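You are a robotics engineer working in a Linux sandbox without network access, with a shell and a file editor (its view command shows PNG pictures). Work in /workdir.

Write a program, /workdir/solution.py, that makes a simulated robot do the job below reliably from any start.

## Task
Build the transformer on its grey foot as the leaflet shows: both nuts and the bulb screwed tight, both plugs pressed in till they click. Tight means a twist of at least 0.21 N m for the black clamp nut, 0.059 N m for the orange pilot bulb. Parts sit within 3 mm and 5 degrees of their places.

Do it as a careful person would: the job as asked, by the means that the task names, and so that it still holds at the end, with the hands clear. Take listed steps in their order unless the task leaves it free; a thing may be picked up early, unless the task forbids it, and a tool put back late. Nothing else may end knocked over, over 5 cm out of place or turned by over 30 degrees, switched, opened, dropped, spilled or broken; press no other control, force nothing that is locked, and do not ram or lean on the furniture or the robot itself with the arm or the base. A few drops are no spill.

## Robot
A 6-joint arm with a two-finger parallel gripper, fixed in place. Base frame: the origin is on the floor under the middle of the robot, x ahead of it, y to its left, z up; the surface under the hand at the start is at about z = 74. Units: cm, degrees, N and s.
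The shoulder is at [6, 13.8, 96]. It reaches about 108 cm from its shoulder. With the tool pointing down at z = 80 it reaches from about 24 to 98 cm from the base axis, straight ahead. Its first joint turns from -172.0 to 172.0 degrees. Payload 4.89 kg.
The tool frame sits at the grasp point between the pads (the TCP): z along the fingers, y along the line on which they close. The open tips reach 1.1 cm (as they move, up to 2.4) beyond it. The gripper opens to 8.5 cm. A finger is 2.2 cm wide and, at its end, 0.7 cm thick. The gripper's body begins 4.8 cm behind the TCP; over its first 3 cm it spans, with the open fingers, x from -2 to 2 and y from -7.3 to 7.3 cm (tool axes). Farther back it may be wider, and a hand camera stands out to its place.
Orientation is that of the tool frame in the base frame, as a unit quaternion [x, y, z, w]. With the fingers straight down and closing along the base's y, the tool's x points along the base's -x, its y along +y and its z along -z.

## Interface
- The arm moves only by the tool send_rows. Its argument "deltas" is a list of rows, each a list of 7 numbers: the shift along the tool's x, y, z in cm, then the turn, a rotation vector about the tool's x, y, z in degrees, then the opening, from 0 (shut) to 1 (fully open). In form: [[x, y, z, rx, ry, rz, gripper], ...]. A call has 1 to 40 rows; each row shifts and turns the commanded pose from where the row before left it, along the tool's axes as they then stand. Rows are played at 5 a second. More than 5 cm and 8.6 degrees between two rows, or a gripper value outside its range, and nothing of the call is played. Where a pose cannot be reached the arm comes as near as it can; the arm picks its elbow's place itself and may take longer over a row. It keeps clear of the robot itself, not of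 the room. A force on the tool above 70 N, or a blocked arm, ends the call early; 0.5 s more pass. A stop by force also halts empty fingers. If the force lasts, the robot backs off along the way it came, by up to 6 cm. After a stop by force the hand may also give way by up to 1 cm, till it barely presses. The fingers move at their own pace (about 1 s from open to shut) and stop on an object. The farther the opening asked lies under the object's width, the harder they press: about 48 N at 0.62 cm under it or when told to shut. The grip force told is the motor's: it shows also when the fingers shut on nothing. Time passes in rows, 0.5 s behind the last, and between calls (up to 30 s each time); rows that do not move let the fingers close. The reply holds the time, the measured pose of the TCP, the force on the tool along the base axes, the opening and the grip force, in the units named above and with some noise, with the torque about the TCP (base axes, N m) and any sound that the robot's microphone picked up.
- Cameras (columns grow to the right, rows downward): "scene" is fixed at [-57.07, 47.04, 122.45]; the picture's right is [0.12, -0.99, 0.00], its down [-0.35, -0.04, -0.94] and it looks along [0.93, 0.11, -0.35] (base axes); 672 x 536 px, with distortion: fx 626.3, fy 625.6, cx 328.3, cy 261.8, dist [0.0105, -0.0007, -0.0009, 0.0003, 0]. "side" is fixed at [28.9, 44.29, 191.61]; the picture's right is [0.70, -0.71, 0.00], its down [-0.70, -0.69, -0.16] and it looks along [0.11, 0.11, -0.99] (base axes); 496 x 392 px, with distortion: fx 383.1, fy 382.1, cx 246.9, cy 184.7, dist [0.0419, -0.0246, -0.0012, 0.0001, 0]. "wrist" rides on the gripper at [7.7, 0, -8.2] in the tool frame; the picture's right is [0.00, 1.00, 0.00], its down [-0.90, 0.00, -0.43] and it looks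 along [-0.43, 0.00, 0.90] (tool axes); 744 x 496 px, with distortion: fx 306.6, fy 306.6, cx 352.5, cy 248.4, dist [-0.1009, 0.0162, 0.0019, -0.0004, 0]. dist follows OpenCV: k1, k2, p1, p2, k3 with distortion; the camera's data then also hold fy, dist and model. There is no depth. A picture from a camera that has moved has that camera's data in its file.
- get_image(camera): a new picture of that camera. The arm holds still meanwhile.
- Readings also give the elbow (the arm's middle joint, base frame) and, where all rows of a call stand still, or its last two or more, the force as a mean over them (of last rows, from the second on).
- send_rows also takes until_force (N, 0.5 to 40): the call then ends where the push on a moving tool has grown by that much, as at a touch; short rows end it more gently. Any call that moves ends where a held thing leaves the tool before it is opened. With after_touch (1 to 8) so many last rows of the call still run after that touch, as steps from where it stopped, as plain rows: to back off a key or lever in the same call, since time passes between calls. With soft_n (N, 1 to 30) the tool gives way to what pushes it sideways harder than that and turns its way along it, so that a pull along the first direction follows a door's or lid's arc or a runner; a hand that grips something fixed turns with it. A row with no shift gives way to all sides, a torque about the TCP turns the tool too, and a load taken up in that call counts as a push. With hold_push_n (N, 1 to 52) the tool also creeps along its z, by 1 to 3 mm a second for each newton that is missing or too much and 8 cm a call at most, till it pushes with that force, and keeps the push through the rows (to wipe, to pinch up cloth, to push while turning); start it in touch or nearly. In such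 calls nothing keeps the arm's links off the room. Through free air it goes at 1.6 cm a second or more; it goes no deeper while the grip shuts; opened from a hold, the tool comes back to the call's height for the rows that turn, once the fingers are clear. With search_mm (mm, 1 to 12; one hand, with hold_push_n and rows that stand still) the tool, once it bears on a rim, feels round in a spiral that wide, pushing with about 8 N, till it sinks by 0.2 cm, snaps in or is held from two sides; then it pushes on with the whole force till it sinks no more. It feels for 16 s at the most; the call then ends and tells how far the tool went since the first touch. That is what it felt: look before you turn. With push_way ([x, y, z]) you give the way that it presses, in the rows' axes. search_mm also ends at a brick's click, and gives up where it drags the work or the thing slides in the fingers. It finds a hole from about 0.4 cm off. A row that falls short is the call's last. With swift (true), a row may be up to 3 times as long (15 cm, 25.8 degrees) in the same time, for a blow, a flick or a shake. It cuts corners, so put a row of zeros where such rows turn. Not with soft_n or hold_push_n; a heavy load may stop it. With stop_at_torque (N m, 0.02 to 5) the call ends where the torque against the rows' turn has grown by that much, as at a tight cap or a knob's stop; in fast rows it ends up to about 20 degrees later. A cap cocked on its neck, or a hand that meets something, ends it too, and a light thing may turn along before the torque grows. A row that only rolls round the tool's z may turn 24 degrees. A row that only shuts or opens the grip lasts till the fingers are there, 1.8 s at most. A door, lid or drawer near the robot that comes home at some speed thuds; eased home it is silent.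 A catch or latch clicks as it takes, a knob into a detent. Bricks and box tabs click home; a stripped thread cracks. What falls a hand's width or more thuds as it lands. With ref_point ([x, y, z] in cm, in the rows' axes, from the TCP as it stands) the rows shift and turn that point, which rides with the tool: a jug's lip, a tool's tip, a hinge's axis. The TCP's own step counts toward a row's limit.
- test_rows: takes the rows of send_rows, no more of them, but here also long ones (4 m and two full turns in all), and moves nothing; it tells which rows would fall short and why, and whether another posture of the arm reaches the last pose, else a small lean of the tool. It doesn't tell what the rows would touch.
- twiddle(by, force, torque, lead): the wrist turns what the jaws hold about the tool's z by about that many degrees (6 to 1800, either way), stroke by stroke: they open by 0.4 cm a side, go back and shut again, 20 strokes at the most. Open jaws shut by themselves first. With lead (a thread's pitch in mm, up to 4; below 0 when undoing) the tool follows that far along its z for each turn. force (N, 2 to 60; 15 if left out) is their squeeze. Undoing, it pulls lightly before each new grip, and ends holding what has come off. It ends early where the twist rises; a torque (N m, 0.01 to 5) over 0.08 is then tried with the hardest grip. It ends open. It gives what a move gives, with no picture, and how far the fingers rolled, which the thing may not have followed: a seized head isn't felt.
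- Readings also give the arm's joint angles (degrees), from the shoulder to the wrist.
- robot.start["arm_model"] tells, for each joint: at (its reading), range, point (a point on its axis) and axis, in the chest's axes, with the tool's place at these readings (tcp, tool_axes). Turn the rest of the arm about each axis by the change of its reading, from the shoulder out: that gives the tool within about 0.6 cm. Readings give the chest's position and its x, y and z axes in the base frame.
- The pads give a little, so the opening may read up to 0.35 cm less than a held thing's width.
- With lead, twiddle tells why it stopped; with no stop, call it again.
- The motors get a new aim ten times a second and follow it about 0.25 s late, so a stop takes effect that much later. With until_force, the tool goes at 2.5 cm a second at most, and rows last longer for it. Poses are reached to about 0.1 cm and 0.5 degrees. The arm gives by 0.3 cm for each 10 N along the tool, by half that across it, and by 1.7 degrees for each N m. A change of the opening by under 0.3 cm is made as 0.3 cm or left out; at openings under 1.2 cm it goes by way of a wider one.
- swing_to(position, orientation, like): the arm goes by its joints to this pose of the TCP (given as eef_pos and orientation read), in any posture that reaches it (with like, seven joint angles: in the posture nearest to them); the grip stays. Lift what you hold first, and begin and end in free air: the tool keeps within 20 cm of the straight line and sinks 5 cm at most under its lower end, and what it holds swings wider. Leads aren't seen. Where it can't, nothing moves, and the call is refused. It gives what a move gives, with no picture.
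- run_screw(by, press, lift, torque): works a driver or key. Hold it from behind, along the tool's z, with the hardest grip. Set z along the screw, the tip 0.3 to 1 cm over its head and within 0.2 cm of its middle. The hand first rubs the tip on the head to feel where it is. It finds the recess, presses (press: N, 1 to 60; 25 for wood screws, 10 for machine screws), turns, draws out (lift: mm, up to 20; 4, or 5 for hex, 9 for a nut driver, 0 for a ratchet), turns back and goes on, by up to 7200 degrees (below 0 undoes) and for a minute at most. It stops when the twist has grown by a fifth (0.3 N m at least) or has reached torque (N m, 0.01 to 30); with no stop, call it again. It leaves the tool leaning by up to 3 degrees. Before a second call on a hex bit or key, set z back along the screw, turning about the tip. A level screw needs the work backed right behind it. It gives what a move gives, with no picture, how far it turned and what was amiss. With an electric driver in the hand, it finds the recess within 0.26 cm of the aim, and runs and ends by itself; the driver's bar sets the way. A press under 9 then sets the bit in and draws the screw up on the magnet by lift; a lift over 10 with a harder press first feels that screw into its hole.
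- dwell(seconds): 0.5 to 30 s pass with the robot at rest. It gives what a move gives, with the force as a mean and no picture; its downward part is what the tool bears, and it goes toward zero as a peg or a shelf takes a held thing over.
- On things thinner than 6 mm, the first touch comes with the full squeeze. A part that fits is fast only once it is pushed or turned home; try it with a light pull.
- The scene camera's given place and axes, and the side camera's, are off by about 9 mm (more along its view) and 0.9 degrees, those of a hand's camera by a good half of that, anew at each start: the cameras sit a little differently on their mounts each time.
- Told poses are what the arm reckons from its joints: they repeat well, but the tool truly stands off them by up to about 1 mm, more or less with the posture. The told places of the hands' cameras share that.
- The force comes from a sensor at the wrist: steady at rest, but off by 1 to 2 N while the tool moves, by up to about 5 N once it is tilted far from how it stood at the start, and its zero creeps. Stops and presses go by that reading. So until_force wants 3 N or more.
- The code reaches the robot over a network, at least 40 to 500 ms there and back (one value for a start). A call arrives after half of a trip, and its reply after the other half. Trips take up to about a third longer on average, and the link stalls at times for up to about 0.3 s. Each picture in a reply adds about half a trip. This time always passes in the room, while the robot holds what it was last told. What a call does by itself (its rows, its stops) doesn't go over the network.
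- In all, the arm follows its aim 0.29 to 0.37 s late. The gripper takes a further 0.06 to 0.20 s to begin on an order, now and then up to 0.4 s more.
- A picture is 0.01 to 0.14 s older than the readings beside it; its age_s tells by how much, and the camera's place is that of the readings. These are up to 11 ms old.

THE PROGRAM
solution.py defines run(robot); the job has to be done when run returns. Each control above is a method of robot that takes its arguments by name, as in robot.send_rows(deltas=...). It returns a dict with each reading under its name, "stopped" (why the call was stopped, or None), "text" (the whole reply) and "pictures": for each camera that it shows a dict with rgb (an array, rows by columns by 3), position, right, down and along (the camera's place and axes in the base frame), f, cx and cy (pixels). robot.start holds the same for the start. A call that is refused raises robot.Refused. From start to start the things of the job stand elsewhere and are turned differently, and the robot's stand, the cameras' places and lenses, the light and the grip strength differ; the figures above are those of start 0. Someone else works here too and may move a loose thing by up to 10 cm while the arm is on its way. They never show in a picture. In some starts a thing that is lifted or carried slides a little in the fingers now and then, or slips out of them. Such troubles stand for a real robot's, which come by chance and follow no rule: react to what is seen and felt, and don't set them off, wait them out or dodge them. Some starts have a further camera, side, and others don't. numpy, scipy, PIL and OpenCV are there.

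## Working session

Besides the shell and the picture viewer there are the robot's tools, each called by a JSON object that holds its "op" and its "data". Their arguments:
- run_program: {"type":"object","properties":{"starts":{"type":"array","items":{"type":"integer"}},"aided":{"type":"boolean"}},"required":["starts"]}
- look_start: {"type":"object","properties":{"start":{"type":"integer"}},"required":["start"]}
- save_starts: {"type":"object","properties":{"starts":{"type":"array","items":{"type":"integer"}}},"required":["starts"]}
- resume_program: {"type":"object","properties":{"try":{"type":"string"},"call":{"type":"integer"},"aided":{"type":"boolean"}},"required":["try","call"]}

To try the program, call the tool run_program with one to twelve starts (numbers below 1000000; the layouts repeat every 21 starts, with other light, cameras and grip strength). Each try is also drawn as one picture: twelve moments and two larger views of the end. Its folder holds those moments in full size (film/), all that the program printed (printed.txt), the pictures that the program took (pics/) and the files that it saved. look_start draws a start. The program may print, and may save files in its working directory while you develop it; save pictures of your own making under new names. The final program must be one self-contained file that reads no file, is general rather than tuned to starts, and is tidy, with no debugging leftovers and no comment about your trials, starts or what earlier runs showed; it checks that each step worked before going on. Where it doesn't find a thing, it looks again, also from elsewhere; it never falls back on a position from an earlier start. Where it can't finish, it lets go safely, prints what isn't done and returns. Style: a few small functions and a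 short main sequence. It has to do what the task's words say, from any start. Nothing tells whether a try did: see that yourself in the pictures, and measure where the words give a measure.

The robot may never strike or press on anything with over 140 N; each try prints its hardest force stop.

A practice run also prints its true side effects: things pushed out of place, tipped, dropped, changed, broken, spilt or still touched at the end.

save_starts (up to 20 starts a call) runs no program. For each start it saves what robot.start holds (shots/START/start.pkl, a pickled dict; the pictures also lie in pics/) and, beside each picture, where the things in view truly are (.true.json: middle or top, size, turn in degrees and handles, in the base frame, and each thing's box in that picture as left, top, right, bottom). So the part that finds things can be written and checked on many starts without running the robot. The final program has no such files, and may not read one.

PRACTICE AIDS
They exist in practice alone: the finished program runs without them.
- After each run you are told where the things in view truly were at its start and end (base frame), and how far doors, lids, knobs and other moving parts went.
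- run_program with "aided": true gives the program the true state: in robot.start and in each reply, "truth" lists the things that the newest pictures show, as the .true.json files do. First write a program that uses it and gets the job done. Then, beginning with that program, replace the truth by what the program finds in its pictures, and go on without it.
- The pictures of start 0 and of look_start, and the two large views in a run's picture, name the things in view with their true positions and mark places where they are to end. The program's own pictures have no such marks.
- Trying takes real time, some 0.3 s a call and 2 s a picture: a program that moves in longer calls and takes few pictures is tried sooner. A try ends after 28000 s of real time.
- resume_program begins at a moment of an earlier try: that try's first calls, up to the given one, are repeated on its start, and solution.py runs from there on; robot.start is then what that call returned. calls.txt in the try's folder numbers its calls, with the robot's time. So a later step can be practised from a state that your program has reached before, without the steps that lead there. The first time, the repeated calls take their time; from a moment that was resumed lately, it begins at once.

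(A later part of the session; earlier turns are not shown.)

```bash
cd /workdir && cat src/i_job.py
```

```text
from h_cell import *

# ---------------------------------------------------------------- the steps of the job

STILL = [[0] * 6]
LOOSE = 0.8     # how much wider than a thing the fingers open to let it go


@dataclass
class Plan:
    grasp: Grasp
    start: np.ndarray
    goal: np.ndarray
    base: Thing             # what the thing is set into; None for the bare bench
    way: list               # to the start


def choose(cell, thing, target):
    """The best plan that the arm can carry out: straight into the target, or else to where the thing can be gripped anew."""
    obstacles, board = cell.obstacles(thing), cell.boards[1]
    seats = [target.pose @ thing.seat] if target is thing.base else []
    stands = [board.pose @ T for T in thing.stands if not raised(thing)]
    spot = free_spot(obstacles, cell.leaflet.pose, thing.pose[:3, 3], thing.failures)
    for base, choices in ((target, plans(thing, [thing.pose], seats, thing.lean, obstacles)),
                          (board, plans(thing, [thing.pose], stands, MOST_LEAN, obstacles)),
                          (None, detours(thing, spot, seats + stands, obstacles)), (None, fetches(thing, spot, obstacles))):
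        for grasp, start, goal in itertools.islice(choices, 10):
            way = cell.way_to(start @ grasp.pose @ shift(z=-APPROACH), grasp.opening)
            if way:
                return Plan(grasp, start, goal, base, way)
    thing.missed = ()
    raise Trouble(f"there is no way to take the {thing.name}")


def aim_ahead(cell, bulb, view, plan):
    """Moves the plan to where the moving bulb will be when the fingers get there; tells whether it holds there."""
    if not cell.watch(bulb, view, 6) or bulb.pose[:3, 2] @ plan.start[:3, 2] < 0.97:
        return False
    bulb.pose = moved(plan.start, bulb.middle - apply(plan.start, bulb.shape.middle))
    print("take rolling", np.array(gap(plan.start, bulb.pose)), "lean", slant(-(plan.start @ plan.grasp.pose)[:3, 2]).round(), plan.grasp.opening, plan.base and plan.base.name)  # dbg
    return room_for(np.array([bulb.pose @ plan.grasp.pose]), hand_points(plan.grasp.opening), cell.obstacles(bulb))[0] > -0.2


def approach(cell, thing, views, plan):
    """Brings the open hand before a thing; tells whether the thing still shows there."""
    cell.arm.set_fingers(plan.grasp.opening)
    cell.arm.go(*plan.way, rest=2)
    thing.pose, view = plan.start, cell.look()
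    if thing.moving:
        return aim_ahead(cell, thing, view, plan)
    share = cell.refit(thing, [*views, view]), cell.refit(thing, [view], np.full(6, 1e-3))
    g = plan.grasp; print("take", thing.name, "shift", np.array(gap(plan.start, thing.pose)), np.array(share), "lean", slant(-(plan.start @ g.pose)[:3, 2]).round(), "grasp", g.pose[:3, 3], g.pose[:3, 1], g.pose[:3, 2], round(g.opening, 1), plan.base and plan.base.name)  # dbg
    return share[1] > 0.45 * share[0]


def take(cell, thing, grasp):
    """Grips the thing before the hand and lifts it."""
    arm, tool = cell.arm, settled(thing) @ grasp.pose
    tool = tool @ turn(y=turn_between(tool, arm.pose)[1])
    thing.missed += (tool[:3, 3],)
    arm.go(tool @ shift(z=-3), rest=2)
    arm.move(tool, until_force=8, rest=2)
    if gap(arm.pose, tool)[0] > 0.3:
        raise Trouble(f"the hand does not get at the {thing.name}")
    off = inv(settled(thing) @ grasp.pose) @ arm.pose
    arm.set_fingers(max(grasp.width - thing.squeeze, 0))
    if not arm.grips() or abs(arm.width - grasp.width + 0.1) > 0.35:
        raise Trouble(f"the fingers missed the {thing.name}")
    cell.held, cell.felt, thing.missed, thing.moving = thing, np.zeros(3), (), False
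    cell.gripped = cell.in_hand = inv(grasp.pose @ shift(off[0, 3], 0, off[2, 3]) @ turn(y=turn_between(np.eye(4), off)[1]))
    if not arm.move(moved(arm.pose, UP * (2.5 + thing.entry * raised(thing))), pace=0.3, until_force=16):
        cell.held = None
        raise Trouble(f"the {thing.name} does not come along")


def sight_held(cell, view):
    """Measures how the held thing sits in the fingers; tells whether it seems to have slid."""
    thing, tool, blockers, slid = cell.held, view.tool, cell.obstacles()[1:], False
    T, share = best_fit(thing.shape, [tool @ cell.gripped], [view], (0.02, 0.02, 0.02, 0.2, 0.3, 0.2), blockers, tool[:3, :3])
    if share < 0.65:
        middle, spread = shift(*apply(cell.gripped, thing.shape.middle)), (0.1, 0.02, 0.1, 0.2, 1.5, 0.2)
        slides = [shift(x, 0, z) @ turn(y=angle) for x in (0, -0.5, 0.5) for z in (0, -0.4, 0.5, 1) for angle in (0, -20, -8, 8, 20)]
        if thing.entry < 1:     # nothing guides it into its seat, and it shows too little to tell more than how far it has sunk
            slides, spread = [shift(z=z) for z in np.arange(0, 1.2, 0.2)], (0.005, 0.02, 0.1, 0.2, 0.05, 0.2)
        wide = best_fit(thing.shape, [tool @ middle @ slide @ inv(middle) @ cell.gripped for slide in slides], [view], spread, blockers, tool[:3, :3])
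        print("   slid?", round(share, 2), round(wide[1], 2))  # dbg
        if wide[1] > share + 0.15:
            (T, share), slid = wide, True
            cell.gripped, cell.felt = inv(tool) @ T, np.zeros(3)
    print("   held", (inv(tool) @ T)[:3, 3] + cell.felt - cell.in_hand[:3, 3], turn_between(np.eye(4), inv(tool) @ T @ inv(cell.in_hand)), round(share, 2))  # dbg
    if share < 0.35 or not cell.arm.grips():
        raise Trouble(f"the {thing.name} has slipped in the fingers")
    cell.in_hand = moved(inv(tool) @ T, cell.felt)
    return slid


def feel_held(cell, rim, sideways):
    """One view hardly tells how far along the line of sight the held thing is; a touch on the rim beside its seat does."""
    arm, thing = cell.arm, cell.held
    tools = np.array([moved(rim, side * 0.65 * sideways) for side in (-1, 1)])
    tool = tools[room_for(tools, hand_points(round(arm.width, 1)), cell.obstacles()).argmax()]
    arm.go(moved(tool, 1.3 * UP), pace=0.3, rest=2)
    if arm.move(moved(tool, -UP), pace=0.025, until_force=4, rest=0) or not arm.grips():
        raise Trouble(f"the {thing.name} does not touch where it should")
    sight, up = unit(apply(cell.in_hand, thing.shape.middle) - MOUNT[:3, 3]), arm.pose[2, :3]
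    way = 16 * (sight @ up) * sight + up
    step = way / (way @ up) * (tool[2, 3] - arm.pose[2, 3])
    print("   felt", step)  # dbg
    cell.felt, cell.in_hand = cell.felt + step, moved(cell.in_hand, step)
    arm.go(moved(arm.pose, 0.8 * UP), pace=0.3, rest=0)


def sight_base(cell, base, view):
    """Measures where the thing under the held one stands. The foot is known better than one view tells; a board slides easily."""
    blockers = cell.obstacles(base)[1:] + [(cell.held.shape, view.tool @ cell.in_hand)]
    B, share = best_fit(base.shape, [base.pose], [view], (0.02, 0.02, 0.01, 0.05, 0.05, 0.5), blockers)
    if base in cell.boards and share < 0.6:
        wide = best_fit(base.shape, around(base.pose, 1), [view], (1, 1, 0.01, 0.05, 0.05, 2), blockers, reaches=(14, 9, 6, 4, 3, 2, 1.5))
        B, share = max((B, share), wide, key=lambda found: found[1])
    print("      base", B[:3, 3] - base.pose[:3, 3], turn_between(base.pose, B), round(share, 2))  # dbg
    if base is not cell.foot:
        base.pose = B


def push_down(arm, rows, force=12, **options):
    arm.play(rows, hold_push_n=force, push_way=(-arm.pose[2, :3]).tolist(), **options)


def insert(cell, thing, plan):
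    """Sets the held thing into its seat or stand, feeling for the opening where it meets a rim."""
    arm, base = cell.arm, plan.base
    on_base, rise = inv(base.pose) @ plan.goal, thing.rise * (base is thing.base)

    def tool(height):
        return moved(base.pose @ on_base, height * UP) @ inv(cell.in_hand)

    def height():
        return (arm.pose @ cell.in_hand)[2, 3] - (base.pose @ on_base)[2, 3] - rise

    cell.travel(tool(thing.entry + 2))
    for attempt in range(3):
        for above in (0.8, 0.4):
            view = cell.look()
            slid = sight_held(cell, view)
            sight_base(cell, base, view)
            if room_for(np.array([tool(rise), tool(thing.entry)]), hand_points(plan.grasp.width + LOOSE), cell.obstacles()).min() < -0.6:
                raise Trouble(f"the {thing.name} sits awry in the fingers")
            if slid and thing.entry > 1 or thing.name == "bulb" and above > 0.5:
                feel_held(cell, tool(thing.entry), base.pose[:3, 1])
            arm.go(tool(thing.entry + above), pace=0.3, rest=2)
        if arm.move(tool(rise - 0.7), pace=0.05, until_force=7, rest=0) or not arm.grips():
            raise Trouble(f"the {thing.name} does not meet the {base.name}")
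        print("down to", height().round(2))  # dbg
        if height() > 0.2 and thing.entry > 1:
            push_down(arm, STILL * 3, search_mm=3 + attempt)
            print("searched to", height().round(2))  # dbg
        if 0.25 < height() < thing.entry - rise - 0.2:
            tip = apply(inv(arm.pose), apply(base.pose @ on_base, (0, 0, 0)) + UP * (height() + rise + thing.shape.corners[:, 2].min()))
            push_down(arm, [[0, 0, 0, 0, way, 0] for way in [1] * 4 + [-1] * 8 + [1] * 4], ref_point=tip.tolist())
            print("rocked to", height().round(2))  # dbg
        if -0.4 - rise < height() < 0.3:
            return
        arm.go(moved(arm.pose, UP * (thing.entry + 2 + attempt - rise - height())), pace=0.2, rest=2)
    raise Trouble(f"the {thing.name} does not go in")


def let_go(cell, opening):
    arm = cell.arm
    if cell.held:
        cell.held.pose, cell.held = arm.pose @ cell.in_hand, None
    arm.set_fingers(opening)
    arm.move(arm.pose @ shift(z=-APPROACH), pace=0.4, rest=2)


def put_down(cell, goal):
    """Lays the held thing on the bench, where it first comes to rest between the loosened fingers."""
    arm, tool, width = cell.arm, goal @ inv(cell.in_hand), cell.arm.width
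    cell.travel(moved(tool, 2.5 * UP))
    arm.move(moved(tool, -UP), pace=0.08, until_force=5, rest=0)
    arm.set_fingers(width + 0.3)
    arm.call("dwell", seconds=4)
    let_go(cell, width + LOOSE)


def place(cell, thing, target):
    """Brings a loose part into its seat or stand, gripping it anew on the way where it has to."""
    doubted = np.eye(4)
    for _ in range(8):
        views = cell.locate(thing)
        plan = choose(cell, thing, target)
        if not approach(cell, thing, views, plan) and gap(doubted, plan.start)[0] > 0.5:
            doubted = plan.start
            continue
        take(cell, thing, plan.grasp)
        if plan.base:
            insert(cell, thing, plan)
            let_go(cell, plan.grasp.width + LOOSE)
        else:
            put_down(cell, plan.goal)
        if plan.base is target:
            return
    raise Trouble(f"the {thing.name} can't be gripped so that it goes in")


def stand_over(cell, thing, tips, opening, rolls=(0, 90, 180, 270)):
    """Brings the upright hand over a thing's axis; gives the tool's pose with the finger tips at that height on it."""
    arm, top = cell.arm, apply(thing.pose, (0, 0, tips)) + UP * (1.1 + 0.94 * finger_drop(opening))
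    tools = np.array([pose(top) @ turn(z=bearing(thing.pose[:3, 0]) + roll) @ turn(y=180) for roll in rolls])
    tools = tools[np.argsort(np.abs(joints_for(tools)[:, 5]) / 180 - room_for(tools, hand_points(opening), cell.obstacles(thing)).clip(-9, 0.5) * 4)]
    arm.set_fingers(opening)
    cell.travel(tools[0] @ shift(z=-4))
    cell.look()
    arm.go(tools[0] @ shift(z=-2), rest=2)
    return tools[0]


def press(cell, plug):
    """Presses a plug with the shut finger tips, ever harder, till it clicks. The arm's give turns depth into force."""
    arm, tool = cell.arm, stand_over(cell, plug, plug.shape.corners[:, 2].max(), 0)
    arm.move(tool @ shift(z=0.5), pace=0.1, until_force=5, rest=0)
    touch = arm.pose
    for depth in (1.5, 1.9, 2.3):
        arm.move(touch @ shift(z=depth), touch, pace=0.04)
        if "snap" in str(arm.reading.get("heard")):
            break
    arm.go(touch @ shift(z=-APPROACH), pace=0.4, rest=2)


def tighten(arm, thing, width):
    """Turns on in small steps until the wrist measures well over the twist asked for; gives the twist."""
    arm.set_fingers(arm.width)
    zero, twist = arm.reading["torque"][2], 0
    arm.set_fingers(max(width - 1.5 * thing.squeeze, 0))
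    for _ in range(12):
        if twist > 1.35 * thing.torque + 0.015 or not arm.play([[0, 0, 0, 0, 0, 1.5], *STILL]):
            break
        twist = max(twist, arm.reading["torque"][2] - zero)
    print("   twist", round(twist, 3), _)  # dbg
    return twist


def screw(cell, thing):
    """Turns a nut or the bulb down until it is tight."""
    arm, width = cell.arm, thing.grips[0][2]
    arm.go(stand_over(cell, thing, thing.pinch, width + 1.2), until_force=8, rest=2)
    for _ in range(6):
        if arm.call("twiddle", by=1080, force=20, torque=1.35 * thing.torque, lead=1.2)["stopped"]:
            break
    twist = tighten(arm, thing, width)
    let_go(cell, width + 1.2)
    if twist < 1.2 * thing.torque:
        raise Trouble(f"the {thing.name} did not come tight")


def nominal(thing):
    """Where a part belongs on the foot."""
    return nominal(thing.base) @ thing.seat if thing.base else thing.pose


def astray(thing):
    return thing.middle - apply(nominal(thing), thing.shape.middle)


def sits(cell, thing, rise):
    """Whether two views show the thing in its seat, at most so much above it."""
    if thing.pose is None or np.linalg.norm(astray(thing)) > 2:
        return False
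    seat, views = nominal(thing), [cell.look()]
    views.append(cell.look_at(apply(seat, thing.shape.middle), 17 + thing.shape.radius, views, thing))
    guesses, fits = [thing.pose, *(moved(thing.pose, height * UP - astray(thing)) for height in {0, thing.rise})], []
    for thing.pose in guesses:
        fits.append((cell.refit(thing, views, (0.2, 0.2, 0.2, 2, 2, 3)), thing.pose))
    print("   fits", [round(f[0], 2) for f in fits])  # dbg
    share, thing.pose = max(fits, key=lambda found: found[0])
    thing.pose = min((thing.pose @ twin for twin in thing.twins), key=lambda T: gap(T, seat)[1])
    off, angle = astray(thing), slant(thing.pose[:3, 2]) / 2 if thing.torque else gap(thing.pose, seat)[1]
    print("sits", thing.name, off @ seat[:3, :3], turn_between(seat, thing.pose), round(share, 2))  # dbg
    return share > 0.58 and np.hypot(*off[:2]) < thing.play + 0.02 * thing.failures and off[2] < rise + 0.22 and angle < 4.3 + 4 * rise


def straighten(cell, thing):
    """Shuts the fingers on a part just where it belongs. That shifts it there, along with a coil that has play round its leg."""
    (middle, closing, width), link = thing.grips[0], thing
    while link.base.base:
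        link.pose, link = nominal(link), link.base
    tool = stand_over(cell, thing, middle[2] - 0.2, width + 1.4, (90, 270) if closing[0] else (0, 180))
    cell.arm.go(tool, until_force=8, rest=2)
    cell.arm.set_fingers(width - 0.3)
    let_go(cell, width + LOOSE)


def mount(cell, thing):
    """One step of the leaflet."""
    if not sits(cell, thing, thing.rise):
        place(cell, thing, thing.base)
        if not sits(cell, thing, thing.rise):
            raise Trouble(f"the {thing.name} does not sit in its place")
    if thing.rise:
        (screw if thing.torque else press)(cell, thing)
        if not sits(cell, thing, 0):
            raise Trouble(f"the {thing.name} is not home")
    if (thing.stands or thing.entry < 1) and abs(astray(thing) @ thing.pose[:3, :3] @ thing.grips[0][1]) > 0.15:
        straighten(cell, thing)
        if not sits(cell, thing, 0):
            raise Trouble(f"the {thing.name} is not home")
    thing.built = True


def draw_back(cell, rise):
    """Lifts the hand out of a tight place, and then on to where it has more room."""
    arm = cell.arm
    arm.move(moved(arm.pose, rise * UP), pace=0.2, until_force=25)
    inward = bearing(SHOULDER - arm.pose[:3, 3])
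    tools = np.array([moved(arm.pose, up * UP + pull * heading(inward + way))
                      for up in (0, 4) for pull in (0, 4) for way in (0, -60, 60)])
    arm.move(tools[room_for(tools, cell.points(), cell.obstacles()).argmax()], pace=0.2, until_force=10)


def set_aside(cell):
    """Lays the held thing on a bare place, however it sits in the fingers."""
    arm, thing, obstacles = cell.arm, cell.held, cell.obstacles()
    draw_back(cell, thing.entry + 2)
    grasp, spot = Grasp(inv(cell.in_hand), round(arm.width, 1), 0, 0), free_spot(obstacles, cell.leaflet.pose, arm.pose[:3, 3])
    places = np.array([resting(thing, up, spot, yaw) @ twin for up in thing.rests for yaw in range(0, 360, 30) for twin in thing.twins])
    for _, i in holds(grasp, places, MOST_LEAN):
        if room_for(places[[i]] @ grasp.pose, hand_points(grasp.width), obstacles)[0] > 0:
            return put_down(cell, places[i])
    tool = pose(spot + 12 * UP) @ turn(z=bearing(spot - SHOULDER)) @ turn(y=180)
    put_down(cell, moved(tool, UP * (BENCH - lowest(tool[None], cell.points())[0])) @ cell.in_hand)


def recover(cell):
    """Empties the hand and draws it back after a step has failed."""
    arm, thing = cell.arm, cell.held
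    if thing and arm.grips():
        try:
            return set_aside(cell)
        except Trouble:
            arm.move(moved(arm.pose, UP * (BENCH - arm.pose[2, 3])), pace=0.1, until_force=6, rest=0)
    if thing and not arm.grips():
        cell.held, thing.pose = None, resting(thing, thing.rests[0], np.r_[arm.pose[:2, 3], BENCH], 0)
    let_go(cell, min(arm.width + 1.2 * arm.grips(), OPEN))
    draw_back(cell, 1)


def park(cell, bulb):
    """Stands the bulb in its stand, where it can't roll away."""
    if not raised(bulb):
        place(cell, bulb, cell.boards[1])
    cell.locate(bulb)
    if not raised(bulb):
        raise Trouble("the bulb is not in its stand")


def persist(cell, step, thing, tries=6):
    """Tries a step until it has worked; after a failure it looks at what may have changed. Tells whether it has."""
    for thing.failures in range(tries):
        try:
            if thing.failures:
                cell.follow(cell.foot)
                if thing.stands:
                    cell.follow(cell.boards[1])
            if thing.failures in (2, 4):
                cell.survey()
            step(cell, thing)
            return True
        except Trouble as trouble:
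            print(f"! Trouble: {trouble}.")
            recover(cell)
    return False


def run(robot):
    cell = Cell(robot)
    home = cell.arm.pose
    try:
        cell.survey(cell.find_furniture())
        persist(cell, park, cell.parts[-1], tries=3)
        all(persist(cell, mount, thing) for thing in cell.parts)
        cell.travel(home)
    except (Trouble, robot.Refused) as trouble:
        print(f"Stopped: {trouble}.")
        with suppress(Trouble, robot.Refused):
            recover(cell)
    missing = [part.name for part in cell.parts if not part.built]
    print(f"Not mounted: {', '.join(missing)}." if missing else "The transformer is built.")
```

```bash
cd /workdir && cat src/header.txt src/a_geometry.py src/b_shapes.py src/c_parts.py
```

```text
"""Builds the transformer on its foot.

The hand's camera finds the foot, the boards and the parts by matching their shapes to its pictures. Each part is
gripped, measured in the fingers, set into its seat by sight and feel, pressed or screwed home, and then checked.
"""
import bisect
import heapq
import itertools
from contextlib import suppress
from dataclasses import dataclass
from functools import lru_cache

import cv2
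import numpy as np
from scipy import ndimage
from scipy.optimize import least_squares
from scipy.sparse.csgraph import dijkstra
from scipy.spatial import ConvexHull, cKDTree
from scipy.spatial.transform import Rotation

# ---------------------------------------------------------------- geometry (cm, degrees, 4 x 4 poses)

BENCH = 74.0
UP = np.array([0.0, 0.0, 1.0])
CHANCE = np.random.default_rng(1)


class Trouble(Exception):
    """A step did not work out."""


def unit(v):
    v = np.asarray(v, float)
    return v / np.maximum(np.linalg.norm(v, axis=-1, keepdims=True), 1e-9)


def dot(a, b):
    return (a * b).sum(-1, keepdims=True)


def pose(place=(0, 0, 0), axes=np.eye(3)):
    T = np.eye(4)
    T[:3, :3], T[:3, 3] = axes, place
    return T


def shift(x=0.0, y=0.0, z=0.0):
    return pose((x, y, z))


def turn(x=0.0, y=0.0, z=0.0):
    return pose(axes=cv2.Rodrigues(np.radians([x, y, z]))[0])


def inv(T):
    return np.linalg.inv(T)


def apply(T, points):
    return np.asarray(points) @ T[:3, :3].T + T[:3, 3]


def moved(T, by):
    """The pose T shifted along the base axes."""
    return pose(T[:3, 3] + by, T[:3, :3])


def turn_between(A, B):
    """Rotation vector from A to B, in A's axes."""
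    return np.degrees(Rotation.from_matrix(A[:3, :3].T @ B[:3, :3]).as_rotvec())


def gap(A, B):
    """Distance and angle between two poses."""
    return np.linalg.norm(A[:3, 3] - B[:3, 3]), np.linalg.norm(turn_between(A, B))


def blend(A, B, share):
    return moved(A @ turn(*turn_between(A, B) * share), (B[:3, 3] - A[:3, 3]) * share)


def heading(degrees):
    return np.array([np.cos(np.radians(degrees)), np.sin(np.radians(degrees)), 0.0])


def bearing(v):
    return np.degrees(np.arctan2(v[1], v[0]))


def slant(v):
    """Angle of a direction from straight up."""
    return np.degrees(np.arccos(np.clip(unit(v)[..., 2], -1, 1)))
from a_geometry import *

# ---------------------------------------------------------------- shapes: unions of convex solids


def block(x, y, z, bevel=0.0):
    """Corners of a box; each extent is a half width or a (from, to) pair."""
    spans = np.array([(-e, e) if np.isscalar(e) else e for e in (x, y, z)], float)
    signs = np.array(list(itertools.product((-1, 1), repeat=3)))
    inner = spans.mean(1) + signs * (np.ptp(spans, axis=1) / 2 - bevel)
    if not bevel:
        return inner
    ways = unit([w for w in itertools.product((0, 1), repeat=3) if any(w)])
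    return (inner[:, None] + bevel * signs[:, None] * ways).reshape(-1, 3)


def ring(radius, z, x=0.0, y=0.0, sides=16):
    return np.array([radius * heading((i + 0.5) * 360 / sides) + (x, y, z) for i in range(sides)])


def lathe(*profile, **where):
    """Corners of a round solid from (radius, z) pairs."""
    return np.vstack([ring(radius, z, **where) for radius, z in profile])


def frame(outer, hole, z):
    """Four boxes around a rectangular hole; outer and hole are (x from, x to, y from, y to)."""
    (a, b, c, d), (e, f, g, h) = outer, hole
    return [block((a, b), (c, g), z), block((a, b), (h, d), z), block((a, e), (g, h), z), block((f, b), (g, h), z)]


def spaced(a, b, step):
    count = max(1, round(np.linalg.norm(b - a) / step))
    return a + (b - a) * ((np.arange(count) + 0.5) / count)[:, None]


class Body:
    """Convex solids, for tests of depth and of sight."""

    def __init__(self, solids):
        self.hulls = [ConvexHull(corners) for corners in solids]
        planes = [np.unique(hull.equations.round(5), axis=0) for hull in self.hulls]
        self.first = np.cumsum([0] + [len(p) for p in planes[:-1]])
        self.planes = np.vstack(planes).astype(np.float32)
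        self.corners = np.vstack([hull.points[hull.vertices] for hull in self.hulls])
        self.middle = (self.corners.min(0) + self.corners.max(0)) / 2
        self.half = np.ptp(self.corners, axis=0) / 2
        self.radius = np.linalg.norm(self.corners - self.middle, axis=1).max()

    def heights(self, points):
        return points.astype(np.float32) @ self.planes[:, :3].T + self.planes[:, 3]

    def distance(self, points):
        """Roughly how far each point lies outside (below 0: inside)."""
        return np.maximum.reduceat(self.heights(points), self.first, axis=-1).min(-1)

    def hides(self, points, eye, grown=-0.01):
        """Whether the body stands between each point and the eye."""
        start, end = self.heights(points) - grown, self.heights(eye) - grown
        crossing = start / np.where(start == end, 1e-9, start - end)
        enter = np.maximum.reduceat(np.where(start > 0, np.where(end > 0, 2, crossing), 0), self.first, axis=1)
        leave = np.minimum.reduceat(np.where((end > 0) & (start <= 0), crossing, 1), self.first, axis=1)
        return (enter < leave).any(1)


class Shape(Body):
    """A body with what a camera sees of it: points on its edges and coloured points on its skin."""

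    def __init__(self, solids, rims=(), step=0.25, crease=53):
        super().__init__([corners for _, corners in solids])
        edges = [e for hull in self.hulls for e in self.hull_edges(hull, step)]
        edges = np.array(edges)
        edges = [*edges[self.exposed(edges)]]
        for corners, normal in rims:
            for a, b in zip(corners, np.roll(corners, 1, axis=0)):
                edges += [(p, unit(b - a), normal, normal) for p in spaced(a, b, step)]
        self.edge, self.along, self.left, self.right = np.array(edges, float).transpose(1, 0, 2)
        bend = (self.left * self.right).sum(1)
        self.sharp = (bend < np.cos(np.radians(crease))) | (bend > 0.9999)
        skin = [(p, normal, colour) for hull, (colour, _) in zip(self.hulls, solids)
                for p, normal in self.hull_skin(hull, 2 * step)]
        points, normals, colours = map(np.array, zip(*skin))
        outside = self.distance(points + 0.05 * normals) > 0
        self.skin, self.normal, self.colour = points[outside], normals[outside], colours[outside]

    @staticmethod
    def hull_edges(hull, step):
        for i, others in enumerate(hull.neighbors):
            for k, j in enumerate(others):
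                left, right = hull.equations[[i, j], :3]
                if i < j and left @ right < 0.9998:
                    a, b = hull.points[np.delete(hull.simplices[i], k)]
                    if np.linalg.norm(b - a) > 0.4 * step:
                        yield from ((p, unit(b - a), left, right) for p in spaced(a, b, step))

    @staticmethod
    def hull_skin(hull, step):
        triangles = hull.points[hull.simplices]
        areas = np.linalg.norm(np.cross(*(triangles[:, 1:] - triangles[:, :1]).transpose(1, 0, 2)), axis=1) / 2
        count = int(hull.area / step ** 2) + 1
        which = np.searchsorted(np.cumsum(areas), (np.arange(count) + 0.5) / count * areas.sum())
        u, v = (np.arange(count) * [[0.7548777], [0.5698403]] + 0.3) % 1
        shares = np.array([1 - np.sqrt(u), np.sqrt(u) * (1 - v), np.sqrt(u) * v]).T
        return zip((triangles[which] * shares[..., None]).sum(1), hull.equations[which, :3])

    def exposed(self, edges):
        """Leaves out edges that are buried or that only seam two flush solids."""
        points, along, left, _ = edges.transpose(1, 0, 2)
        probes = [points + 0.03 * (c * left + s * np.cross(along, left))
                  for c, s, _ in map(heading, np.arange(2.5, 360, 5))]
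        inside = sum(self.distance(p) < 0 for p in probes)
        return (inside != 36) & (inside < 70)

    def outline(self, eye):
        """Indices of the edge points that show from the eye, given in the shape's axes."""
        sight = unit(eye - self.edge)
        left, right = (sight * self.left).sum(1), (sight * self.right).sum(1)
        facing = np.where(self.sharp, np.maximum(left, right) > 0.1, left * right < 0)
        chosen = np.flatnonzero(facing)
        return chosen[~self.hides(self.edge[chosen] + 0.03 * unit(self.left + self.right)[chosen], eye)]

    def face(self, eye):
        """Indices of the skin points that show from the eye."""
        chosen = np.flatnonzero((unit(eye - self.skin) * self.normal).sum(1) > 0.2)
        return chosen[~self.hides(self.skin[chosen] + 0.03 * self.normal[chosen], eye)]


def finger_drop(width):
    """How much farther than when open the finger tips reach at this opening."""
    return np.sqrt(5.715 ** 2 - (width / 2 - 0.49) ** 2) - 4.304


def hand_solids(width):
    """The gripper and its camera in the tool's axes; the first two solids are the finger tips."""
    y, z = width / 2, finger_drop(width) * 0.94
    swing = np.radians(41.1) - np.arcsin((y - 0.49) / 5.715)
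    knuckle = (3.06 + 3.18 * np.cos(swing - 0.13), -8.34 + 3.18 * np.sin(swing - 0.13))

    def link(half, *joints):
        return np.array([(x, a + 0.62 * c, b + 0.62 * s) for a, b in joints for x in (-half, half)
                         for c, s, _ in map(heading, range(0, 360, 60))])

    finger = [np.vstack([block(1.1, (y, y + 0.72), (z - 2.65, z + 1.1)), block(0.8, (y, y + 1.3), (z - 2.65, z - 1.4))]),
              link(1.35, (y + 0.8, z - 3.2), (y + 2.5, z - 4.04)),
              link(1.95, (1.27, -7.69), (y + 0.8, z - 3.38)),
              link(1.35, (y + 2.5, z - 4.04), knuckle, (3.06, -8.34))]
    camera = apply(shift(7.7, 0, -8.2) @ turn(y=-25.5), block(1.5, 1.5, (-3.2, -0.2)))
    return [*(solid * (1, side, 1) for solid in finger for side in (1, -1)),
            np.vstack([block(2.0, 2.2, (-7.8, -4.8)), block(2.0, 3.7, (-8.5, -7.0))]),
            np.vstack([block(2.0, 3.7, (-8.5, -7.4)), lathe((3.9, -9.6), (3.9, -20), sides=12)]),
            block((-5.9, -3), 1.8, (-12.3, -8.0)),
            np.vstack([camera, block((3, 4), 0.7, (-13, -11.5))])]
from b_shapes import *

# ---------------------------------------------------------------- the kit

X, Y = np.eye(3)[:2]
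POST, SLOT = 8.2, 1.0
STANDS = (-7.5, -11.5), (0.5, -11.5), (7.5, -6)


@dataclass(eq=False)
class Thing:
    name: str
    shape: Shape
    twins: tuple = (np.eye(4),)     # turns that leave it looking the same
    rests: tuple = (UP,)            # its directions that may point up when it lies loose, the usual one first
    grips: tuple = ()               # (point, closing direction, width)
    base: "Thing" = None            # what it is built onto
    seat: np.ndarray = None         # its pose on the base
    entry: float = 0.0              # how far it slides down into the seat
    lean: float = 25.0              # how far the hand may lean at the seat
    play: float = 0.24              # how far beside its place it may show once it is seated
    rise: float = 0.0               # how far over its seat it stands before it is pressed or screwed home
    torque: float = 0.0             # N m at which it counts as tight
    pinch: float = 0.0              # the height on it of the finger tips that screw it
    squeeze: float = 9.0            # how far under its width the fingers are told to go
    stands: tuple = ()              # its poses in the wooden stands of the right board
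    pose: np.ndarray = None
    moving: bool = False
    built: bool = False
    failures: int = 0
    missed: tuple = ()              # places of the tool from which it could not be gripped

    @property
    def middle(self):
        return apply(self.pose, self.shape.middle)


def spins(count, flip=False):
    return tuple(turn(z=i * 360 / count) @ turn(x=x) for x in (0, 180)[:1 + flip] for i in range(count))


def foot_shape():
    walls = frame((-6, 6, -5.4, 3.6), (-4.53, 4.53, SLOT - 1.03, SLOT + 1.03), (1.8, 3.75))
    posts = [lathe(*profile, x=x, y=SLOT) for x in (-POST, POST)
             for profile in (((0.8, 1.8), (0.8, 12.2)), ((0.4, 12.2), (0.4, 14.48), (0.28, 14.6)))]
    return Shape([("grey", s) for s in (block(11, 6.5, (0, 1.8), 0.4), *walls)] + [("iron", s) for s in posts], step=0.4)


def core_shape():
    leg = np.vstack([block((2.5, 4.5), 1, (2, 7.6)), block((2.66, 4.34), 0.84, (2, 7.8))])
    return Shape([("iron", s) for s in (block(4.5, 1, (0, 2)), leg, leg * (-1, 1, 1))], crease=35)


def coil_shape(colour):
    layers = (colour, 2.3, (0, 0.44)), ("copper", 2.19, (0.44, 4.76)), (colour, 2.3, (4.76, 5.2))
    solids = [(c, s) for c, half, z in layers for s in frame((-half, half) * 2, (-1.05, 1.05) * 2, z)]
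    return Shape(solids + [(colour, block(2.3, (-6.2, -2.3), (0, 1.8)))],
                 rims=[(ring(0.19, 1.8, x, -5, sides=10), UP) for x in (-0.95, 0.95)])


def plug_shape(colour, *more, rims=()):
    pins = [("steel", lathe((0.19, 0), (0.19, -1.1), (0.09, -1.4), x=x, sides=12)) for x in (-0.95, 0.95)]
    return Shape([(colour, block(1.8, 0.91, (0, 1.81), 0.17)), *pins, *more], rims, step=0.15)


def make_kit():
    """The foot and its parts in the order of the leaflet."""
    foot = Thing("foot", foot_shape(), built=True)
    core = Thing("core", core_shape(), spins(2), (UP, Y, X), [((3.5, 0, 6.6), Y, 2), ((3.5, 0, 6.2), X, 2), ((0, 0, 1), Y, 2)],
                 foot, shift(0, SLOT, 1.8), 1.95)
    blue, red = (Thing(colour + " coil", coil_shape(colour), rests=(UP, X, -X, -Y, -UP), base=core, seat=shift(x, 0, 2), entry=5.8,
                       grips=[((0, 0, 3.8), X, 4.6), ((0, 0, 3.8), Y, 4.6), ((0, 0, 1.4), X, 4.6)])
                 for colour, x in (("blue", -3.5), ("red", 3.5)))
    yoke = Thing("yoke", Shape([("iron", block(4.5, 1, 1))]), [t @ turn(x=x) for t in spins(2, True) for x in (0, 90)],
                 (UP, X), [((0, 0, 0), Y, 2)], core, shift(z=8.8))
    lips = [block(1.79, (1.07, 1.59), (0.05, 0.8)) * (1, side, 1) for side in (-1, 1)]
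    saddle = Thing("saddle", Shape([("black", s) for s in (block(1.79, 1.59, (0.8, 1.33)), *lips)], step=0.2), spins(2),
                   (UP, X, Y, -UP), [((0, 0, 0.7), Y, 3.2), ((0, 0, 0.7), X, 3.6)], yoke, shift(z=0.2), 0.8, squeeze=0.35)
    holes = [(ring(0.42, 0.5 * side, x), side * UP) for x in (-POST, POST) for side in (-1, 1)]
    bar = Thing("bar", Shape([("steel", block(9.7, 1.21, 0.5))], holes, step=0.3), spins(2, True), (UP, Y),
                [((0, 0, 0), Y, 2.4)], foot, shift(0, SLOT, 12.7), 2.4)
    knob = Shape([("black", lathe((1.5, -0.45), (1.5, 0.8), sides=12)), ("black", lathe((0.9, -0.8), (0.9, -0.45)))],
                 [(ring(0.41, 0.8 * side), side * UP) for side in (-1, 1)], step=0.2)
    nuts = [Thing("nut", knob, spins(12), (UP, X, -UP), [((0, 0, 0), Y, 2.9), ((0, 0, 0), heading(75), 3)],
                  foot, shift(x, SLOT, 14), 1.4, 40, 0.4, rise=0.76, torque=0.21, pinch=-0.45)
            for x in (-POST, POST)]
    socket = plug_shape("white", ("brass", lathe((0.8, 1.8), (0.8, 2.8))), rims=[(ring(0.5, 2.8), UP)])
    plug, holder = (Thing(name, shape, spins(2), (Y, X, -UP), [((0, 0, 0.9), X, 3.6), ((0, 0, 0.9), Y, 1.8)],
                          coil, shift(0, -5, 1.8), 1.4, 62, 0.5, rise=0.58, stands=[shift(*at, 2.5) for at in STANDS[:2]])
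                    for name, shape, coil in (("plug", plug_shape("yellow"), blue), ("holder", socket, red)))
    glass = lathe((0.48, 1.25), (0.905, 1.71), (0.905, 2.7), (0.67, 3.29), (0.27, 3.55))
    bulb = Thing("bulb", Shape([("steel", lathe((0.37, 0.02), (0.45, 0.14), (0.45, 1.25))), ("orange", glass)], step=0.15),
                 spins(24), (X,), [*(((0, 0, z), X, 1.8) for z in (2.2, 2.6, 1.75)), ((0, 0, 1.775), UP, 3.55)],
                 holder, shift(z=1.8), 1.03, 62, 0.5, rise=0.5, torque=0.059, pinch=2.05, squeeze=0.28,
                 stands=[shift(*STANDS[2], 0.9)])
    return foot, [core, blue, red, yoke, saddle, bar, *nuts, plug, holder, bulb]


def make_boards():
    """The left and the right board with what is fixed on them."""
    plank = block(12.5, 16, (0, 0.9))
    rests = [block((x - 0.3, x + 0.3), (10, 14), (0.9, 1.7)) for x in (-5.4, 5.4)]
    stands = [block((x - w, x + w), (y - 1.1, y + 1.1), (0.9, top)) for (x, y), w, top in zip(STANDS, (2, 2, 1.1), (2.5, 2.5, 2))]
    holes = [ring(0.26, 2.5, x + side, y, sides=10) for x, y in STANDS[:2] for side in (-0.95, 0.95)] + [ring(0.5, 2, *STANDS[2])]
    return [Thing("board", Shape([("wood", s) for s in (plank, *rests)], step=0.6)),
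            Thing("board", Shape([("wood", s) for s in (plank, *stands)], [(hole, UP) for hole in holes], step=0.4))]
```

```bash
cd /workdir && cat build.py dev/ed.py dev/devrun.py dev/cfg.py dev/sum.py dev/lg.sh dev/look.py dev/final.py; ls runs | tail -12; cat runs/032_start28/printed.txt | cut -c1-220 | head -70
```

```text
# build.py final|dev : writes solution.py
import sys,glob,re
if sys.argv[1]=='dev':
    open('/workdir/solution.py','w').write("import sys; sys.path.insert(0,'/workdir/dev')\nfrom devrun import run\n"); sys.exit()
out=open('/workdir/src/header.txt').read()
for f in sorted(glob.glob('/workdir/src/?_*.py')):
    s=re.sub(r'^from [a-i]_\w+ import \*\n','\n',open(f).read())
    out+=s
out=''.join(l for l in out.splitlines(True) if not l.rstrip().endswith('# dbg')).replace('"! Trouble','"Trouble')
open('/workdir/solution.py','w').write(out)
def sub(path, a, b):
    path='/workdir/'+path; s=open(path).read(); assert s.count(a)==1,(path,a,s.count(a)); open(path,'w').write(s.replace(a,b))
def between(path,a,b,new):
    path='/workdir/'+path; s=open(path).read(); i=s.index(a); j=s.index(b,i) if b else len(s); open(path,'w').write(s[:i]+new+s[j:])
A,B,C,D,E,F,G,H,I=('src/'+n+'.py' for n in 'a_geometry b_shapes c_parts d_fit e_arm f_world g_find h_cell i_job'.split())
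import sys,traceback; sys.path.insert(0,'/workdir/dev')
from logged import *
from i_job import *
def state(cell): return dict(fix=cell.fix,poses=[(t.pose,t.built) for t in (cell.foot,*cell.parts,cell.leaflet,*cell.boards)],in_hand=cell.in_hand,gripped=cell.gripped,held=cell.held and cell.parts.index(cell.held),opening=cell.arm.opening,mounts=cell.arm.mounts[:20],error=cell.arm.error)
def restore(cell,S):
    cell.fix=S['fix']; cell.gripped=cell.in_hand=S.get('in_hand'); cell.felt=np.zeros(3); cell.held=None if S.get('held') is None else cell.parts[S['held']]; cell.arm.opening=S.get('opening',8.5)
    cell.arm.mounts=list(S.get('mounts',[MOUNT]*20)); cell.arm.error=S.get('error',np.eye(4))
    for t,(p,b) in zip((cell.foot,*cell.parts,cell.leaflet,*cell.boards),S['poses']): t.pose,t.built=p,b
def run(robot):
    import cfg
    robot=Logged(robot); cell=Cell(robot); states={}; t0=time.time()
    robot.state=lambda:state(cell)
    def mark(name): robot.tag=name; states[robot.n]=state(cell); print('==',name,robot.n,'t=%.0f'%(time.time()-t0))
    try:
        if robot.start['clock']>1:
            restore(cell,load(cfg.RESUME[0])['states'][cfg.RESUME[1]]); robot.n=cfg.RESUME[1]
        else: cell.survey(cell.find_furniture()); print('found',*(f'{p.name} {apply(p.pose,p.shape.middle).round(1) if p.pose is not None else None};' for p in (cell.foot,*cell.parts,cell.leaflet,*cell.boards)))
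        cfg.job(cell,mark)
        mark('end')
    except Exception as e: traceback.print_exc(file=sys.stdout); print('!',repr(e))
    robot.save(states=states)
from i_job import *
import i_job
RESUME=('024_start4',379)
QUICK=False   # nuts are set on but not screwed
def job(cell,mark):
    if not cell.parts[0].built or not raised(cell.parts[-1]):
        mark('park')
        persist(cell,park,cell.parts[-1],tries=2)
    for p in cell.parts:
        if p.built: continue
        mark(p.name)
        if not persist(cell,set_nut if QUICK and p.name=='nut' else mount,p,tries=4): print('! GAVE UP',p.name); break
def set_nut(cell,p):
    if not sits(cell,p,p.rise):
        place(cell,p,p.base)
        if not sits(cell,p,p.rise): raise Trouble('nut does not sit')
    p.built=True
# sum.py PREFIX: one compact line per step of each run
import sys,glob,re,numpy as np
for d in sorted(glob.glob(f'/workdir/runs/{sys.argv[1]}*')):
    out=d.split('/')[-1]+':'; t=''
    for l in open(d+'/log.txt'):
        l=l.rstrip(); w=l.split()
        if l.startswith('=='): out+=f" | {l[3:7].strip()}@{w[-2]}"; t=w[-1]
        elif l.startswith('take'): out+=' '+{'None':'B','board':'S'}.get(w[-1],'')+'L'+re.search(r'lean (\d+)',l)[1]
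        elif l.startswith('down to'): out+=f' d{float(w[-1]):.1f}' if abs(float(w[-1]))>.22 else ''
        elif l.startswith('drag'): out+=' DRAG'
        elif l.startswith('searched'): out+=f' s{float(w[-1]):.1f}'
        elif l.startswith('rocked'): out+=f' r{float(w[-1]):.1f}'
        elif l.startswith('   slid'): out+=' slid' if float(w[2])>float(w[1])+.15 else f' low{w[1]}'
        elif l.startswith('   felt'): out+=' f'+re.findall(r'-?\d+\.\d*',l)[2]
        elif l.startswith('sits'):
            v=[float(x) for x in re.findall(r'-?\d+\.\d*',l)]; o=np.hypot(*v[:2]); out+=f' off{o:.2f}'*int(o>.14)+f' sh{v[6]}'*int(v[6]<.68)+f' yaw{v[5]:.0f}'*int(abs(v[5])>3 and 'nut' not in l and 'bulb' not in l)
        elif l.startswith('   twist'): out+=f' T{w[1]}'
        elif l.startswith('locate'):
            v=[float(x) for x in re.findall(r'-?\d+\.\d*',l)]
            if len(v)<4 or v[0]<.45 or max(map(abs,v[1:]))>1: out+=f' ({l[7:]})'
        elif l.startswith('watch'):
            v=[float(x) for x in re.findall(r'-?\d+\.\d*',l)]; out+=f' W{np.hypot(*v[-3:-1]):.2f}'*int(np.hypot(*v[-3:-1])>.06)
        elif l.startswith(('follow wide','!','No view')): out+=f'\n      [{l[:100]}]'
        elif 'heard' in l and "'snap'" not in l: out+=' HEARD'+l.split("'heard':")[1][:20]
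    print(out,t)
#!/bin/bash
# lg.sh run from [to]: the log without pictures and plain moves
f=$(ls -d /workdir/runs/$1*/log.txt | tail -1)
sed -n "/$2/,${3:+/}${3:-\$}${3:+/}p" $f | grep -v ' pic ' | grep -vE "^  #[0-9]+ [0-9]+s [0-9]+  p=[^{]*/[0-9]+  $" | sed 's/np.float64//g' | cut -c1-${W:-230}
# look.py RUN size halfwidth cx cy call... : crops of logged pictures by call number (halfwidth 0: whole picture)
from data import *
import glob,os
run=os.path.basename(sorted(glob.glob(f'/workdir/runs/{sys.argv[1]}*'))[-1])
D=load(run); size,h,cx,cy=map(int,sys.argv[2:6]); L=[l for l in D['log'] if l['cam']=='wrist']
def one(n):
    l=min(L,key=lambda l:abs(l['n']-n)); im=picture(l)['rgb']
    return label(gam(crop(im,np.array([cx,cy]),h,size) if h else cv2.resize(im,(size,size*2//3),interpolation=cv2.INTER_AREA),.8),str(l['n']))
ims=[one(int(i)) for i in sys.argv[6:]]
sheet(ims,min(len(ims),1200//size))
# views from the pics/ folder of a run of the final build, by call number
from data import *
import glob,json
class Run:
    def __init__(s,prefix):
        s.d=sorted(glob.glob(f'/workdir/runs/{prefix}*'))[-1]
        calls=[int(l.split()[0]) for l in open(s.d+'/calls.txt') if 'get_image' in l]
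        files=sorted((f for f in glob.glob(s.d+'/pics/*_wrist.json') if '/000_' not in f),key=lambda f:int(f.split('/')[-1].split('_')[0]))
        s.files=dict(zip(calls,files)); s.calls=calls; s.fix=np.eye(4)
    def pic(s,n):
        f=s.files[n]; p=json.load(open(f)); p['rgb']=cv2.imread(f[:-4]+'png')[...,::-1].copy(); return p
    def view(s,n,width=0):
        p=s.pic(n); return View(p,camera_pose(p)@inv(MOUNT),width,s.fix)
031_start47
031_start55
031_start63
031_start80
032_start22
032_start27
032_start28
032_start31
032_start40
032_start44
032_start63
032_start80
! Trouble: the arm stopped on its way: out of reach.
! Trouble: the arm stopped on its way: out of reach.
! Trouble: the arm stopped on its way: out of reach.
! Trouble: the arm stopped on its way: out of reach.
! GAVE UP core
```

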